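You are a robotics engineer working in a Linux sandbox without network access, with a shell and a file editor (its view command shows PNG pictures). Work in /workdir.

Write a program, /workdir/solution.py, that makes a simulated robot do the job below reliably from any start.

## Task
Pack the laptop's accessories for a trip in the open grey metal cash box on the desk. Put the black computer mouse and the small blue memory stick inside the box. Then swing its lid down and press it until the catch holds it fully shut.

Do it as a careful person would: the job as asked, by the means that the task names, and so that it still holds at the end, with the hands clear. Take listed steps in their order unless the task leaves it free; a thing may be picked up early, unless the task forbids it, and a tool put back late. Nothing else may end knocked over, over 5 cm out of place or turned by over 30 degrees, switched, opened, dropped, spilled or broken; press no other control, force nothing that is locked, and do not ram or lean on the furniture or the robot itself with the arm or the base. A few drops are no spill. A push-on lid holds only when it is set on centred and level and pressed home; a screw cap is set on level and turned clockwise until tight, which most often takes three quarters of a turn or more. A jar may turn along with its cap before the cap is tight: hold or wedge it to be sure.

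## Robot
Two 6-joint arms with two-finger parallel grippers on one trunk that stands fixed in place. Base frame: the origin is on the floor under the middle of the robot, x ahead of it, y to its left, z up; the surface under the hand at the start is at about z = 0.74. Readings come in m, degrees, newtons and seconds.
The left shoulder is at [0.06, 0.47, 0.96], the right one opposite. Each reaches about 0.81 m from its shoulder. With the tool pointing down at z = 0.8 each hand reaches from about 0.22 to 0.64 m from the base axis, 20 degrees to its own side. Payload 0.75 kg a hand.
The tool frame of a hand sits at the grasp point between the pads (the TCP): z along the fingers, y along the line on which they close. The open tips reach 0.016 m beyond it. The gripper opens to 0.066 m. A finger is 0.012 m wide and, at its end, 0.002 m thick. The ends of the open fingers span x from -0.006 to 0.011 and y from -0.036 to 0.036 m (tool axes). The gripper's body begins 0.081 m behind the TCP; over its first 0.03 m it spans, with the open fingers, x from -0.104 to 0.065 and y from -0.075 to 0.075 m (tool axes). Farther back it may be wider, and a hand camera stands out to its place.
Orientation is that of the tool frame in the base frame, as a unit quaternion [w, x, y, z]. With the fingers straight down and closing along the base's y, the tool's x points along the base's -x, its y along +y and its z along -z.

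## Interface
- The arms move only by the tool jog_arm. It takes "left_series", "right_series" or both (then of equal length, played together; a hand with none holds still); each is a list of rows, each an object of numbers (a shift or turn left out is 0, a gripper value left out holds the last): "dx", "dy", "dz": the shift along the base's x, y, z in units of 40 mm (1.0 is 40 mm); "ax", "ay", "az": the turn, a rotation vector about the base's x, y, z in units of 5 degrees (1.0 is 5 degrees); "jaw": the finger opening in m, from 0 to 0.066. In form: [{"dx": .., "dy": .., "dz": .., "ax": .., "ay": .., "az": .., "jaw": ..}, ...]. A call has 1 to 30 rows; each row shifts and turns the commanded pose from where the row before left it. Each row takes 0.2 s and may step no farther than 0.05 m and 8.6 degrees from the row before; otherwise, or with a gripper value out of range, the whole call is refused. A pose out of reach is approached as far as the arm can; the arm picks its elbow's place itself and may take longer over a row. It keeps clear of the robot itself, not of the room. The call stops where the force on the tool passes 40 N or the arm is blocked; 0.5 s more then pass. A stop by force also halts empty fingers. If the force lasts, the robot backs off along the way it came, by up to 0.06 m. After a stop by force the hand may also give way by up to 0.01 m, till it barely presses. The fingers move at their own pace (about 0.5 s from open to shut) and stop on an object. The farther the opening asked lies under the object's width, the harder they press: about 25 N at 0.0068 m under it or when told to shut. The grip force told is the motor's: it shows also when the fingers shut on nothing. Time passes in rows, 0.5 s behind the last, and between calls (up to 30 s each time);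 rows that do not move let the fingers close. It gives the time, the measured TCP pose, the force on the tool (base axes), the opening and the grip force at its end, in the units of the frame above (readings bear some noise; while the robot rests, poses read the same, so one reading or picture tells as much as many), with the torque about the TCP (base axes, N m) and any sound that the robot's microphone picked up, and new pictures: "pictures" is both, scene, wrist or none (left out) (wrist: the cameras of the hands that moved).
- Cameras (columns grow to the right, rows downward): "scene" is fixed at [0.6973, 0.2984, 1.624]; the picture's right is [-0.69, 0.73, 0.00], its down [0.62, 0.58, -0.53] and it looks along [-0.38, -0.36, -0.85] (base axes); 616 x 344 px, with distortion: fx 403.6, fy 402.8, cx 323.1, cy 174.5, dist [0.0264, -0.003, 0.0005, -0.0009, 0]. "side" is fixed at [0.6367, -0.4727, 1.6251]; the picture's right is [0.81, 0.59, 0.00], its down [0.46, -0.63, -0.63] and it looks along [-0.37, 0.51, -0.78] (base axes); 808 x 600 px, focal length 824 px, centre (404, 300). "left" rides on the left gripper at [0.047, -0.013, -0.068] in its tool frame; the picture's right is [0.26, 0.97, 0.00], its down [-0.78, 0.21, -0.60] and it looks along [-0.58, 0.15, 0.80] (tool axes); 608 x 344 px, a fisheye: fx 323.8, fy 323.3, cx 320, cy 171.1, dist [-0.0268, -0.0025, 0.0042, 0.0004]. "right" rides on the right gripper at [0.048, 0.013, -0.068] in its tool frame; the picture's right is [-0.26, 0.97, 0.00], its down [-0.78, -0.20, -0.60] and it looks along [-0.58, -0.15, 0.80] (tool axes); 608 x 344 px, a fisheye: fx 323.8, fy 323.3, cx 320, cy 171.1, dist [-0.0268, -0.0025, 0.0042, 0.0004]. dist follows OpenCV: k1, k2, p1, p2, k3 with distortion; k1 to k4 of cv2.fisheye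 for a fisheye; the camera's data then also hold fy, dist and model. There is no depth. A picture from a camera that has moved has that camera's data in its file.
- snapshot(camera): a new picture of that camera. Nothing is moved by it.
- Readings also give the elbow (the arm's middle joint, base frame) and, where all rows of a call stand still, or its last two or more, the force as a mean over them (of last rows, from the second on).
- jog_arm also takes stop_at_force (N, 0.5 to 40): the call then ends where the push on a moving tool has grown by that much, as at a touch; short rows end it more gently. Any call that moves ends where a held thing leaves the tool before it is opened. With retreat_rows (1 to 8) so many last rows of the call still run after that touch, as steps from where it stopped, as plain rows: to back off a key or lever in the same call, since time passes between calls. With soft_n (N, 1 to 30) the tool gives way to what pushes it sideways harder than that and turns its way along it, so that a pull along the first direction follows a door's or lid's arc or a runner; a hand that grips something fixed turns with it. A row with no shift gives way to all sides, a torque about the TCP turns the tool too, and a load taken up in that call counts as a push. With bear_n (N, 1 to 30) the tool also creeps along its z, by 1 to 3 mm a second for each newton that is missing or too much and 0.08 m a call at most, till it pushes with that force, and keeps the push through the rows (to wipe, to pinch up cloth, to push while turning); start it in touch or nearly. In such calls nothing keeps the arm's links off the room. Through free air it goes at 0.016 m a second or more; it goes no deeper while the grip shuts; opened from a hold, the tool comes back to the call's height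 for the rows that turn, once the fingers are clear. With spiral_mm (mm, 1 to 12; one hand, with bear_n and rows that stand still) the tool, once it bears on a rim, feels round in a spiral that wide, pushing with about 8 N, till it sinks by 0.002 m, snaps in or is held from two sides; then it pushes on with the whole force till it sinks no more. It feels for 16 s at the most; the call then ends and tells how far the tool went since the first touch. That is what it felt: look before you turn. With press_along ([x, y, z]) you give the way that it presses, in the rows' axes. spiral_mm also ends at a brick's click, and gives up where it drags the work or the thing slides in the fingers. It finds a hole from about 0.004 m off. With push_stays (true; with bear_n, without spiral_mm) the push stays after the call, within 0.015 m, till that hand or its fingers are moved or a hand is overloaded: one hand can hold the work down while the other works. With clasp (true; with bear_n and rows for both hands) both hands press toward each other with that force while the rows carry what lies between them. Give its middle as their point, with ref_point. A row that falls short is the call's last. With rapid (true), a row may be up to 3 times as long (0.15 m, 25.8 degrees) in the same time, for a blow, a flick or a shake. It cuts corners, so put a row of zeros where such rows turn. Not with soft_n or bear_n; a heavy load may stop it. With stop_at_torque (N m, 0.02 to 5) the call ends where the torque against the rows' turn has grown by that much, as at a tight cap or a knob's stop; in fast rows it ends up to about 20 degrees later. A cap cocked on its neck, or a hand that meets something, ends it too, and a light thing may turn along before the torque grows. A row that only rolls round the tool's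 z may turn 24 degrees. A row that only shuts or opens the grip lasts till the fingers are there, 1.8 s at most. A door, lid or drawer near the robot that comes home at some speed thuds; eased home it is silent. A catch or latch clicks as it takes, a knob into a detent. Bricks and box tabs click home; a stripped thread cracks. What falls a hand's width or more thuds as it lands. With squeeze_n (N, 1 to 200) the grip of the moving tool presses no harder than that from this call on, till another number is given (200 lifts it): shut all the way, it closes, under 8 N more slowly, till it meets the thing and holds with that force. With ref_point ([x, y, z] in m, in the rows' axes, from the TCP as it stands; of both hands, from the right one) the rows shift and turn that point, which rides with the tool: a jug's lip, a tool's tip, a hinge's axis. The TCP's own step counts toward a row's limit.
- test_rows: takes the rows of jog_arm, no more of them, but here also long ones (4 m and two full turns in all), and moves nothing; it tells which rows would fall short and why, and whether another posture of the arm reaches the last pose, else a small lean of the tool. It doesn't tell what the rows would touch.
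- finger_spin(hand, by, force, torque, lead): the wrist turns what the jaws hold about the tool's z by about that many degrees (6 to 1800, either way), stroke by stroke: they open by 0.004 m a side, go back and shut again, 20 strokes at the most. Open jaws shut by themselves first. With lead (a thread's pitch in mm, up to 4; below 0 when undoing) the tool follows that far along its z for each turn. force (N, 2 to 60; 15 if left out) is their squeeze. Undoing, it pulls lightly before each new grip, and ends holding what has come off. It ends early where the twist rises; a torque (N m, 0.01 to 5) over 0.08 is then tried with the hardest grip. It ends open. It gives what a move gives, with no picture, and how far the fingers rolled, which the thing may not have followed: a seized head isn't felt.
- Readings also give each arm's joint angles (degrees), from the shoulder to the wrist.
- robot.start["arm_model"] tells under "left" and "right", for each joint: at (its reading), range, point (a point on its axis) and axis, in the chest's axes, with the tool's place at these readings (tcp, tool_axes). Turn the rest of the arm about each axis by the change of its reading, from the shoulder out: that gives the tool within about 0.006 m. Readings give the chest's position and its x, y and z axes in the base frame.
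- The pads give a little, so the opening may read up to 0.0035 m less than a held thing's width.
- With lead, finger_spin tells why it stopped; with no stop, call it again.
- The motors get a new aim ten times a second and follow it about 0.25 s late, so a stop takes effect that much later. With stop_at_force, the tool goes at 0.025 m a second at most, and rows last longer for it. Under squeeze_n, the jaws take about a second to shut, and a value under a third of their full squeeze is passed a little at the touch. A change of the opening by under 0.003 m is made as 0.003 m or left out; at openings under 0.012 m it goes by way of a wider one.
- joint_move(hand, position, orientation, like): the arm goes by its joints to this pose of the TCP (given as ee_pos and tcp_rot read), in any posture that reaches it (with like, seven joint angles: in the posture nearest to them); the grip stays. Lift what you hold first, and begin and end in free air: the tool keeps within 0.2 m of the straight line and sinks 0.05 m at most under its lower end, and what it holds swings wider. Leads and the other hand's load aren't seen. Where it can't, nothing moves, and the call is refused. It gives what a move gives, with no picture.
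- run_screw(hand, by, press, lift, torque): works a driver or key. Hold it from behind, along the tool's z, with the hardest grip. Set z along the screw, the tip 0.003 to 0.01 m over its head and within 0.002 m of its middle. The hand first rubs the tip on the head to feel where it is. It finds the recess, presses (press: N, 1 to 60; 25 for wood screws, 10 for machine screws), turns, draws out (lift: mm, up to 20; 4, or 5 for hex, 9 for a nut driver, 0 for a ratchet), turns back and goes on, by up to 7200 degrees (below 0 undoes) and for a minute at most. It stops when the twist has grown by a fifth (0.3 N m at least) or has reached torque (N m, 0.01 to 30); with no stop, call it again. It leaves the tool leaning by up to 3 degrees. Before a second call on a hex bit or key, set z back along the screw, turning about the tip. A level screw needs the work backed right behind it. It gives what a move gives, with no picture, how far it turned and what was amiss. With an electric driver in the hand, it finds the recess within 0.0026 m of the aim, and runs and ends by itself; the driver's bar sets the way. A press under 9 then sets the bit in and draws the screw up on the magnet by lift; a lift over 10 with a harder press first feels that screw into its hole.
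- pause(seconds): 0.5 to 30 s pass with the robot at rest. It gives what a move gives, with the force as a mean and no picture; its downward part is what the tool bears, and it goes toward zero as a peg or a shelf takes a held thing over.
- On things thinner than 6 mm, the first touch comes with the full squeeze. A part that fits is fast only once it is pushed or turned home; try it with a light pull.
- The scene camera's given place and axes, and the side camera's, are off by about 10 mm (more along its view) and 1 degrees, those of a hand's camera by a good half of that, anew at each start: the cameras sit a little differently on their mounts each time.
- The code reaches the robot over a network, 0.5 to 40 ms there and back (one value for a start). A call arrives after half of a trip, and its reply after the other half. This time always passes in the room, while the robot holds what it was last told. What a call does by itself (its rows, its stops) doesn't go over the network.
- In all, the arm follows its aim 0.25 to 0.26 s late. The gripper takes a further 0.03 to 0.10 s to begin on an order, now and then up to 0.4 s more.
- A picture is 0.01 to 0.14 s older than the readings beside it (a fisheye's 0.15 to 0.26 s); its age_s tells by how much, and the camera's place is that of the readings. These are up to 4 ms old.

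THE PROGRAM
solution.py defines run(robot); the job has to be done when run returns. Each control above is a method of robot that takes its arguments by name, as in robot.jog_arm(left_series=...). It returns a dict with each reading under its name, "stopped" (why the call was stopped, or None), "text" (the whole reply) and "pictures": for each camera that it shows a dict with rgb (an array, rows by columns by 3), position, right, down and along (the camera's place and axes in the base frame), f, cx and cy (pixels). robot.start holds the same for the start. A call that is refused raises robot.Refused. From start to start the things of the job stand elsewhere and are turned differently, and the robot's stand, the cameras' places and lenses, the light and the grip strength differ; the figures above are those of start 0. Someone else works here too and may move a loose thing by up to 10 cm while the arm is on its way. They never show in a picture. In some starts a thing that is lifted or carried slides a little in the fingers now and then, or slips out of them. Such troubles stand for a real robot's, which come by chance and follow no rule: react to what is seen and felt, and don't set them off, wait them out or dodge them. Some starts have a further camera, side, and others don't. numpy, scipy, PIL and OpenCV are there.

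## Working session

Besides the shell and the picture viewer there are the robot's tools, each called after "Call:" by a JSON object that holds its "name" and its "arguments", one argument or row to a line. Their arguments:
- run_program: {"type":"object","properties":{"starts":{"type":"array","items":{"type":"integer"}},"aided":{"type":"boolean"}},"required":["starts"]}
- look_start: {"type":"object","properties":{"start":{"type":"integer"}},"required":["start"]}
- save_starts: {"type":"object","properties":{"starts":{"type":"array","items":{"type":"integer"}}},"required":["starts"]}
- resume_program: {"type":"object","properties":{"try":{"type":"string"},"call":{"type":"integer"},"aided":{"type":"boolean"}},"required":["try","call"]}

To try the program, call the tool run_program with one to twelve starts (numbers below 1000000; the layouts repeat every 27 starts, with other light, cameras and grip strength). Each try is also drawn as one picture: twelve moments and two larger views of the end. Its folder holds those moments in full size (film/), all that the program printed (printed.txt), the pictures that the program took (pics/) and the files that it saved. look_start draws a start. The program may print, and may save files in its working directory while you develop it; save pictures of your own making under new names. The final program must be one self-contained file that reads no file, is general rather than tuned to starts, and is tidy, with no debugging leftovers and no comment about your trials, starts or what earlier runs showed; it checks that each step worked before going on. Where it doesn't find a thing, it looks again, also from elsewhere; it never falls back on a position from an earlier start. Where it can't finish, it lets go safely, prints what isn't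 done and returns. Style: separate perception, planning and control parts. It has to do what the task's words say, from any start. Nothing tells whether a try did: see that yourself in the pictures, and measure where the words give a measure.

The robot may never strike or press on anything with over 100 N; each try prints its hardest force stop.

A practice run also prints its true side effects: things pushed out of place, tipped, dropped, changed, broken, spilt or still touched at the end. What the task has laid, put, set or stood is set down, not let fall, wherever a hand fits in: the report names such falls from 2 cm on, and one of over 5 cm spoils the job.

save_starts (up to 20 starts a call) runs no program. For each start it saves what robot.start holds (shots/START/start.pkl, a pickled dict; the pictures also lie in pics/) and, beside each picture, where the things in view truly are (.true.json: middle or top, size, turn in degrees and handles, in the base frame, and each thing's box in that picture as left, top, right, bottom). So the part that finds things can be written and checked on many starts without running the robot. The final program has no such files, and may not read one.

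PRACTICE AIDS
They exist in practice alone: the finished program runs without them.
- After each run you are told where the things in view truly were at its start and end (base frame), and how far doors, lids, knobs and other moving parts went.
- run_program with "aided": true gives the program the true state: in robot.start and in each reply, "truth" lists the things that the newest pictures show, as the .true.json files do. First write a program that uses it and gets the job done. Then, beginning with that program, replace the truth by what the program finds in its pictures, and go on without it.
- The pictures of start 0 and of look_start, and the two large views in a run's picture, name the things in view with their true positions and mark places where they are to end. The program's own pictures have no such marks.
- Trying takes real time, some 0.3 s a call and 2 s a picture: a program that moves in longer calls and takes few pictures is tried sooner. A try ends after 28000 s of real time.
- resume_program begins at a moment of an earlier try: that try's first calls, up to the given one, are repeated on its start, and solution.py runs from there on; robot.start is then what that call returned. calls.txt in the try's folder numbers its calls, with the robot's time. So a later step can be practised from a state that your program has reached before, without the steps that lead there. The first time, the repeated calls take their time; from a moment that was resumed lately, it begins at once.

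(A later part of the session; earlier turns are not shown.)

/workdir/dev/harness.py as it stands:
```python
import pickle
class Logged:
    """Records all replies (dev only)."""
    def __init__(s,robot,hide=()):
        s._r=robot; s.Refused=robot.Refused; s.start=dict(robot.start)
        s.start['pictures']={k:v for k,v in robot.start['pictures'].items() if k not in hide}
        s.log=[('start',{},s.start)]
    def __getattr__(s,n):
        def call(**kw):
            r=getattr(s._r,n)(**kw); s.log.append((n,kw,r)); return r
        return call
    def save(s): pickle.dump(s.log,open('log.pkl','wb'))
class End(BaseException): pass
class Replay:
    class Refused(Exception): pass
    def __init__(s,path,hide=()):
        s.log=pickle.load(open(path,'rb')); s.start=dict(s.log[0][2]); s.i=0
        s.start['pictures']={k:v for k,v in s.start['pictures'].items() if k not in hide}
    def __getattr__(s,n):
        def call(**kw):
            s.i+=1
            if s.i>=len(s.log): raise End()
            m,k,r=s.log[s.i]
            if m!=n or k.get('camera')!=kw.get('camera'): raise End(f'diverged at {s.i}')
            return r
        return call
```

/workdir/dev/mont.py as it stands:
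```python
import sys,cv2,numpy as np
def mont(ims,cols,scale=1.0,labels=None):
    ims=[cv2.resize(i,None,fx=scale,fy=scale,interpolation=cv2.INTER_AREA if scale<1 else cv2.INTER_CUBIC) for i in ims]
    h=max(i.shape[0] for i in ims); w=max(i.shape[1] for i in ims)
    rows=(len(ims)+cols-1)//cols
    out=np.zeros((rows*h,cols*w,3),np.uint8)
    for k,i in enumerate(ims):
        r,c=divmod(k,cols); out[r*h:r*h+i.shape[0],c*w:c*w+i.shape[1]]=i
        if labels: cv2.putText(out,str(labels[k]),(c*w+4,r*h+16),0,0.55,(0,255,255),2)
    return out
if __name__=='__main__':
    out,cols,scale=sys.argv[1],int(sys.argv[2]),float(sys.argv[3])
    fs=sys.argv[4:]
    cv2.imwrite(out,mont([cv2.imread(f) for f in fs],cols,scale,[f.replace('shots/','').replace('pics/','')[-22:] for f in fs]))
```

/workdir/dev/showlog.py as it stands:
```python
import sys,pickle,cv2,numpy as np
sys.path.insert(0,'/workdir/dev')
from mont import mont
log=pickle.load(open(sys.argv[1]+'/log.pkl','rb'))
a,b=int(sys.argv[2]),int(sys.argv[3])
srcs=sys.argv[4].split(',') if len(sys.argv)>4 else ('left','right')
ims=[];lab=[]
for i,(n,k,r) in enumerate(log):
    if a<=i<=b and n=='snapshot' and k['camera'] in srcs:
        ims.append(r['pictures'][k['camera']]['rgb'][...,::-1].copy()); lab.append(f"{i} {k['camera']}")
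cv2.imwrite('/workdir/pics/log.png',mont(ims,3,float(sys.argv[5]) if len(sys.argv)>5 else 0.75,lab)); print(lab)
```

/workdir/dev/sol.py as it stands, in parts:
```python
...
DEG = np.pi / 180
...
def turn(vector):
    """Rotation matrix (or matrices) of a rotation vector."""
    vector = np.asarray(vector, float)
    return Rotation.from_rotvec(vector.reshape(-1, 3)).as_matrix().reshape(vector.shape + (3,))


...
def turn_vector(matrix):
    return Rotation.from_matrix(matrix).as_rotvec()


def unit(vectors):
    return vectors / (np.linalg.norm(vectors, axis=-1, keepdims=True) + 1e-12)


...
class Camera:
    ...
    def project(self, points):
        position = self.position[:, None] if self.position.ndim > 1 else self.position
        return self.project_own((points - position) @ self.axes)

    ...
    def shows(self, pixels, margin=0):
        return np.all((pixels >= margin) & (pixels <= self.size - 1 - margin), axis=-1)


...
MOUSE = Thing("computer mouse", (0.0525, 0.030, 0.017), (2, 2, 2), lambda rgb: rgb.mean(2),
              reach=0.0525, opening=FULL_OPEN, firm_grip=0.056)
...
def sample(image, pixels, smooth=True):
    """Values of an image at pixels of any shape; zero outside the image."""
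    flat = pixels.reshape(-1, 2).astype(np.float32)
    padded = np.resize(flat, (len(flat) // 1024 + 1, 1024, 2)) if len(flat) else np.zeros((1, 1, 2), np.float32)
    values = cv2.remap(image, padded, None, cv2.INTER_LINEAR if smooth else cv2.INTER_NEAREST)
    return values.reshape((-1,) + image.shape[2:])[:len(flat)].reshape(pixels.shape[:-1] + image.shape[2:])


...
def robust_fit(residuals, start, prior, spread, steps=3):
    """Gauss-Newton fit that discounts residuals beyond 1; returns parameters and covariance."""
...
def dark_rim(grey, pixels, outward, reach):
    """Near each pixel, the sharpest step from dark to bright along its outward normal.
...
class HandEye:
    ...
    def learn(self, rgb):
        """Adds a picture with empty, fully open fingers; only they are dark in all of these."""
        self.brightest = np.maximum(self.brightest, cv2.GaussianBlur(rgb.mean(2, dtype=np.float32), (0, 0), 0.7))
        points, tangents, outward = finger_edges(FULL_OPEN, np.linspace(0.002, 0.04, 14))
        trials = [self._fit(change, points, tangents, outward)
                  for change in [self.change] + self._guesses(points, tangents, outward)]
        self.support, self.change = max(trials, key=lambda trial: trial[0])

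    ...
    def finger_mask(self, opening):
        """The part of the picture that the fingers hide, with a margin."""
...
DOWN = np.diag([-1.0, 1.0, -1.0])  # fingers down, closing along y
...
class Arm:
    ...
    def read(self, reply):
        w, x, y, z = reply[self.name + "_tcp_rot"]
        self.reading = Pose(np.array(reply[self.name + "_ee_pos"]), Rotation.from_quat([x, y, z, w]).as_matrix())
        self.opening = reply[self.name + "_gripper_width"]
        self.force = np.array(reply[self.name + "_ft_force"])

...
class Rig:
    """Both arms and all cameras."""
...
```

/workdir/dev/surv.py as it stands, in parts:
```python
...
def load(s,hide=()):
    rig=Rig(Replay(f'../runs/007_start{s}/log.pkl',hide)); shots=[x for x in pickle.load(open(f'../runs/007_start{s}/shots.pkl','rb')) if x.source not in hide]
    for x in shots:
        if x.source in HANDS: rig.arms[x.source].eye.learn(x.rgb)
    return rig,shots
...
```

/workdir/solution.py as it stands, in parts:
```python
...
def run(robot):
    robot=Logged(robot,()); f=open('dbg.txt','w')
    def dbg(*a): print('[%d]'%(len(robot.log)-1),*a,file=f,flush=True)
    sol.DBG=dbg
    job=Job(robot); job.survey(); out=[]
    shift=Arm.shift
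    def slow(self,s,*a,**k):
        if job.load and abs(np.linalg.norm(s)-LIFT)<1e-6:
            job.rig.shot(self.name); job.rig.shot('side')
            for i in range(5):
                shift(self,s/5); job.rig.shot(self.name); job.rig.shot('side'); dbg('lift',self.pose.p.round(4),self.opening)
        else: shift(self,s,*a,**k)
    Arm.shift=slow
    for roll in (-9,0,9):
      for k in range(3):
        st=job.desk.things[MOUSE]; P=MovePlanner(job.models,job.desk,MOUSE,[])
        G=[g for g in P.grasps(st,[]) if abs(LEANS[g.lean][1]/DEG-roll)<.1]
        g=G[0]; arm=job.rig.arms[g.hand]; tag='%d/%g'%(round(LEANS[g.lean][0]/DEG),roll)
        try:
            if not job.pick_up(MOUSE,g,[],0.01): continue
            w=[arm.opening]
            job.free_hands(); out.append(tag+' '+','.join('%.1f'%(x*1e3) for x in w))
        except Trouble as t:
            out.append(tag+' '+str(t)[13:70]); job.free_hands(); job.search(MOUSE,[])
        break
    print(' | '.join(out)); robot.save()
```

```bash
cd /workdir && grep "grip\|touch\|lift" runs/013_start43/dbg.txt
```

```text
[52]   touch short 5.1
[54]   grip 0.0536 [1.9 0.  5.2]
[59] lift [0.5285 0.2074 0.7715] 0.048
[82]   touch short 6.2
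[84]   grip 0.0582 [0.2 0.  6.3]
[89] lift [0.5579 0.2079 0.7638] 0.0582
[92] lift [0.5562 0.2093 0.7755] 0.0582
[95] lift [0.5544 0.2108 0.7872] 0.0582
[98] lift [0.5533 0.2115 0.7998] 0.0582
[101] lift [0.554  0.2115 0.8146] 0.0576
[151]   touch short -1.2
[153]   grip 0.056 [ 0.8 -0.2 -1.3]
[158] lift [0.566 0.211 0.76 ] 0.056
[161] lift [0.5622 0.211  0.7657] 0.0558
[164] lift [0.5642 0.2103 0.7806] 0.0558
[167] lift [0.5657 0.2083 0.7946] 0.0558
[170] lift [0.5665 0.2053 0.8104] 0.0558
```

```bash
cd /workdir && grep -v "feel" runs/013_start43/dbg.txt | cut -c1-100 | head -12; python dev/showlog.py runs/013_start43 20 101 left 0.6
```

```text
[19] survey [ 0.364 -0.065  4.028] {'laptop': array([0.475, 0.415, 4.745]), 'mug': array([0.734, 0.1
[23]   close [-4.  -2.8  3.3  0. ] support 1.00
[43]   close [ 1.5 -1.1 -2.1  0. ] support 0.71
[52]   touch short 5.1
[54]   grip 0.0536 [1.9 0.  5.2]
[59] lift [0.5285 0.2074 0.7715] 0.048
[72]   close [-0.6  0.9 -0.6  0. ] support 0.71
[75]   close [ 5.1 -2.5 -0.9  0. ] support 0.70
[82]   touch short 6.2
[84]   grip 0.0582 [0.2 0.  6.3]
[89] lift [0.5579 0.2079 0.7638] 0.0582
[92] lift [0.5562 0.2093 0.7755] 0.0582
['23 left', '26 left', '29 left', '34 left', '37 left', '43 left', '55 left', '58 left', '65 left', '70 left', '72 left', '75 left', '85 left', '88 left', '91 left', '94 left', '97 left', '100 left']
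```

View /workdir/pics/log.png

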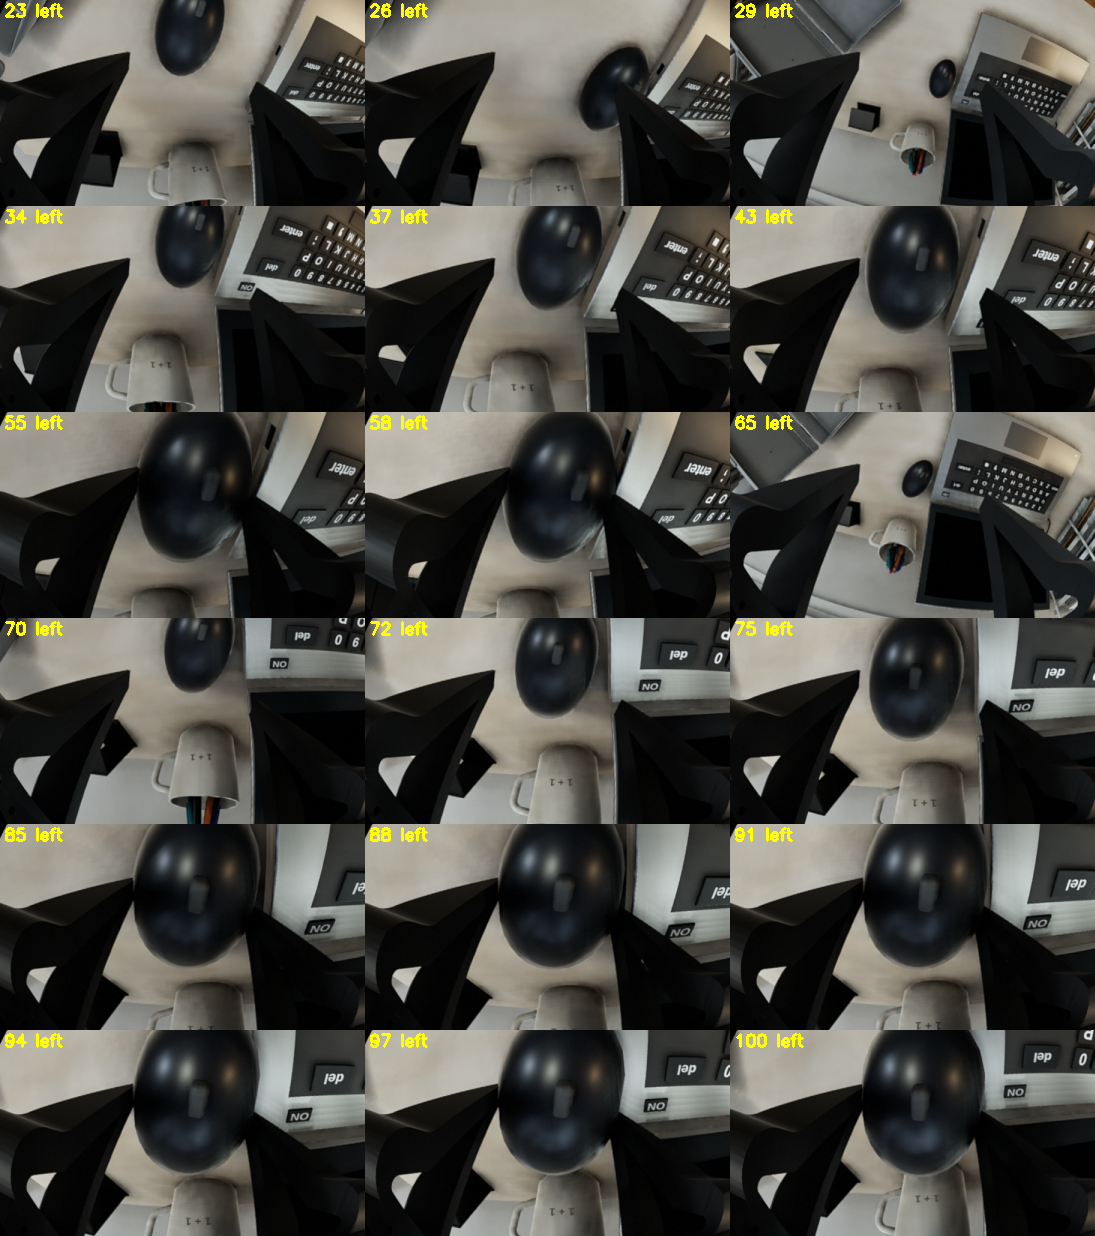

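```bash
cd /workdir && sed -i 's/for roll in (-9,0,9):/for roll in (-9,-9,9,0):/' solution.py
```

```text
(no output)
```

Call:
{"name": "run_program", "arguments": {
  "starts": [52],
  "aided": true
}}

```text
start 52: the program ran to its end; ended at 209 s after 195 calls; force stops 0; side effects: none; picture: runs/014_start52/film.png
truly, at the start (base frame, m): computer mouse middle [0.504, 0.161, 0.757], turned -106.0 degrees; cash box top [0.416, -0.079, 0.744], turned -91.0 degrees; memory stick middle [0.343, 0.201, 0.744], turned -38.0 degrees; cash box lid middle [0.546, -0.082, 0.874], turned to 105.0 degrees (shut 0.0, open 105.0); cash box middle [0.416, -0.079, 0.766], turned -91.0 degrees; laptop enter key middle [0.607, 0.292, 0.757], slid to -0.0 (shut 0.0, open 0.001); laptop period key middle [0.584, 0.338, 0.757], slid to -0.0 (shut 0.0, open 0.001)
truly, at the end (base frame, m): computer mouse middle [0.505, 0.139, 0.757], turned -95.0 degrees; cash box top [0.416, -0.079, 0.744], turned -91.0 degrees; memory stick middle [0.343, 0.201, 0.744], turned -38.0 degrees; cash box lid middle [0.546, -0.082, 0.874], turned to 105.0 degrees (shut 0.0, open 105.0); laptop enter key middle [0.607, 0.292, 0.757], slid to -0.0 (shut 0.0, open 0.001); laptop delete key middle [0.652, 0.288, 0.757], slid to -0.0 (shut 0.0, open 0.001); laptop semicolon key middle [0.607, 0.327, 0.757], slid to -0.0 (shut 0.0, open 0.001); laptop period key middle [0.584, 0.338, 0.757], slid to -0.0 (shut 0.0, open 0.001); laptop power button middle [0.682, 0.27, 0.757], slid to -0.0 (shut 0.0, open 0.001); laptop p key middle [0.629, 0.327, 0.757], slid to -0.0 (shut 0.0, open 0.001); laptop l key middle [0.607, 0.349, 0.757], slid to -0.0 (shut 0.0, open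 0.001); laptop comma key middle [0.584, 0.361, 0.757], slid to -0.0 (shut 0.0, open 0.001); cash box middle [0.416, -0.079, 0.766], turned -91.0 degrees; laptop zero key middle [0.652, 0.327, 0.757], slid to -0.0 (shut 0.0, open 0.001); laptop o key middle [0.629, 0.349, 0.757], slid to -0.0 (shut 0.0, open 0.001); laptop k key middle [0.607, 0.372, 0.757], slid to -0.0 (shut 0.0, open 0.001)
truly, parts that move: cash box lid turns from 0 (shut) to 105 (open) degrees: 105 at the start, 105 to 105 on the way, 105 at the end; laptop enter key slides from 0 (shut) to 1 (open) mm: -0 at the start, -0 to -0 on the way, -0 at the end; laptop period key slides from 0 (shut) to 1 (open) mm: -0 at the start, -0 to -0 on the way, -0 at the end; laptop semicolon key slides from 0 (shut) to 1 (open) mm: -0 at the start, -0 to -0 on the way, -0 at the end; laptop delete key slides from 0 (shut) to 1 (open) mm: -0 at the start, -0 to -0 on the way, -0 at the end; laptop p key slides from 0 (shut) to 1 (open) mm: -0 at the start, -0 to -0 on the way, -0 at the end; laptop comma key slides from 0 (shut) to 1 (open) mm: -0 at the start, -0 to -0 on the way, -0 at the end; laptop l key slides from 0 (shut) to 1 (open) mm: -0 at the start, -0 to -0 on the way, -0 at the end
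-16/-9 stopped in row 2 (left hand): the held thing left the too | -16/-9 stopped in row 2 (left hand): the held thing left the too | 8/9 59.4 | -16/0 58.7
```

```bash
cd /workdir && grep "grip\|touch\|lift" runs/014_start52/dbg.txt
```

```text
[35]   touch short 2.4
[37]   grip 0.0583 [ 0.5 -1.5  2.5]
[42] lift [0.4994 0.1669 0.7699] 0.0565
[66]   touch short 2.2
[68]   grip 0.0583 [ 0.4 -0.2  2.3]
[73] lift [0.5056 0.1555 0.7703] 0.0563
[98]   touch short 1.6
[100]   grip 0.0594 [-0.4  1.3  1.4]
[105] lift [0.5073 0.1445 0.7637] 0.0594
[108] lift [0.504  0.1449 0.7745] 0.0594
[111] lift [0.5034 0.1451 0.7903] 0.0594
[114] lift [0.5015 0.1444 0.8036] 0.0594
[117] lift [0.5001 0.1438 0.8206] 0.0594
[156]   touch short 3.2
[158]   grip 0.0587 [-0.1  0.1  3.1]
[163] lift [0.5083 0.1385 0.7616] 0.0587
[166] lift [0.5069 0.1398 0.7734] 0.0587
[169] lift [0.5053 0.1406 0.7855] 0.0587
[172] lift [0.5053 0.1406 0.7992] 0.0587
[175] lift [0.5065 0.1398 0.8143] 0.0587
```

```bash
cd /workdir && python - <<'EOF'
import sys,pickle,cv2,numpy as np
sys.path.insert(0,'/workdir/dev')
from mont import mont
log=pickle.load(open('runs/014_start52/log.pkl','rb'))
ims=[];lab=[]
for i in (38,41,69,72,101,116,159,174):
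    ims.append((log[i][2]['pictures']['left']['rgb'][:300,120:500,::-1].astype(float)/255)**0.55*255); lab.append(i)
cv2.imwrite('pics/log.png',mont([i.astype(np.uint8) for i in ims],4,0.9,lab))
EOF
```

```text
(no output)
```

View /workdir/pics/log.png

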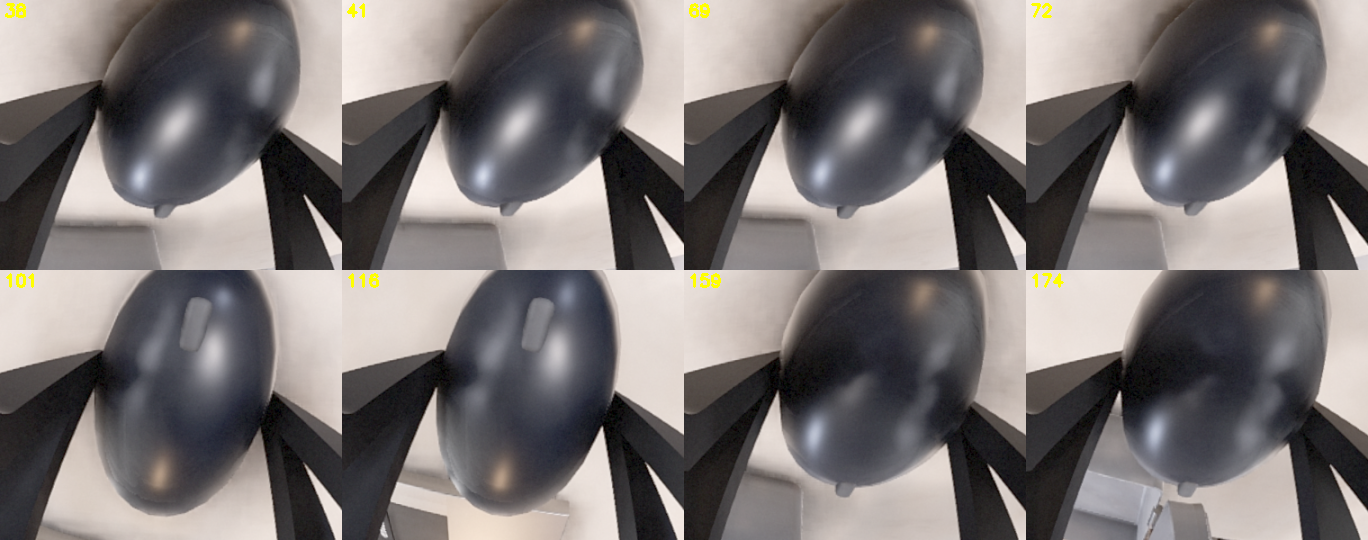

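```bash
cd /workdir/dev && cat > inhand.py <<'EOF'
import sys,pickle,cv2,numpy as np
from sol import *
import sol
from mont import mont
log=pickle.load(open(sys.argv[1]+'/log.pkl','rb'))
class R: start=log[0][2]
rig=Rig(R); arm=rig.arms['left']
for n,k,r in log[:20]:
    if 'left' in r.get('pictures',{}): arm.eye.learn(r['pictures']['left']['rgb'])
cam=arm.eye.mount; print(arm.eye.change.round(4))
S=MOUSE.surface-[0,0,.017]; ims=[]
def outline(x):
    P=S@(turn(x[3:])@DOWN).T+x[:3]; px=cam.project(P)
    c=cv2.convexHull(px.astype(np.float32),returnPoints=False)[:,0]
    t=unit(np.roll(px[c],-1,0)-np.roll(px[c],1,0)); return c,px[c],t[:,::-1]*[1,-1]
for i in map(int,sys.argv[2:]):
    rgb=log[i][2]['pictures']['left']['rgb']; g=cv2.GaussianBlur(rgb.astype(np.float32).mean(2),(0,0),.8)
    j=i
    while log[j][0]!='jog_arm': j-=1
    arm.read(log[j][2]); hid=arm.eye.finger_mask(arm.opening)
    x0=np.r_[0.0025,0,0.002,turn_vector(arm.reading.R.T@DOWN)*[1,1,0]]
    up=arm.reading.R[2]; v=np.cross([0,0,-1],up); x0[3:]=v
    x=x0.copy()
    for reach in (30,20,12,8,5,4):
        c,px,n=outline(x); f,ok=dark_rim(g,px,n,reach); ok&=cam.shows(px,4)&(sample(hid,px,False)==0)
        res=lambda x:np.sum((cam.project(S[c]@(turn(x[3:])@DOWN).T+x[:3])-f)*n,-1)[ok]*3/reach
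        x,_=robust_fit(res,x,x0,np.array([.02,.01,.01,.02,.02,.3]))
    im=((rgb[...,::-1]/255.)**.55*255).astype(np.uint8).copy()
    for xx,col in((x0,(0,255,0)),(x,(0,0,255))): cv2.polylines(im,[outline(xx)[1].astype(np.int32)],True,col,1)
    ims.append(im[:300,120:500]); print(i,arm.opening,(x[:3]*1e3).round(1),(x[3:]/DEG).round(1))
cv2.imwrite('../pics/log.png',mont(ims,4,0.9))
EOF
python inhand.py ../runs/014_start52 38 41 69 72 101 116 159 174
```

```text
[-0.0052 -0.0021  0.0096  0.0019 -0.0018 -0.006 ]
38 0.0583 [-1.   1.9 10.7] [ 9.6 15.4  5.1]
41 0.0565 [-0.1  2.1 12.1] [ 9.2 14.7  4.6]
69 0.0583 [-1.6  2.  11.1] [ 9.7 15.2  4.9]
72 0.0563 [-0.3  2.3 12.6] [ 9.1 14.7  4.2]
101 0.0594 [-2.5 -0.6 11.7] [ -8.5 -11.6  -0.9]
116 0.0594 [-2.6 -0.5 11.5] [ -7.  -10.9  -0.7]
159 0.0587 [0.9 0.1 5.3] [-0.6 14.6  2.3]
174 0.0587 [ 2.1 -0.1  5.5] [-3.2 15.   1.4]
```

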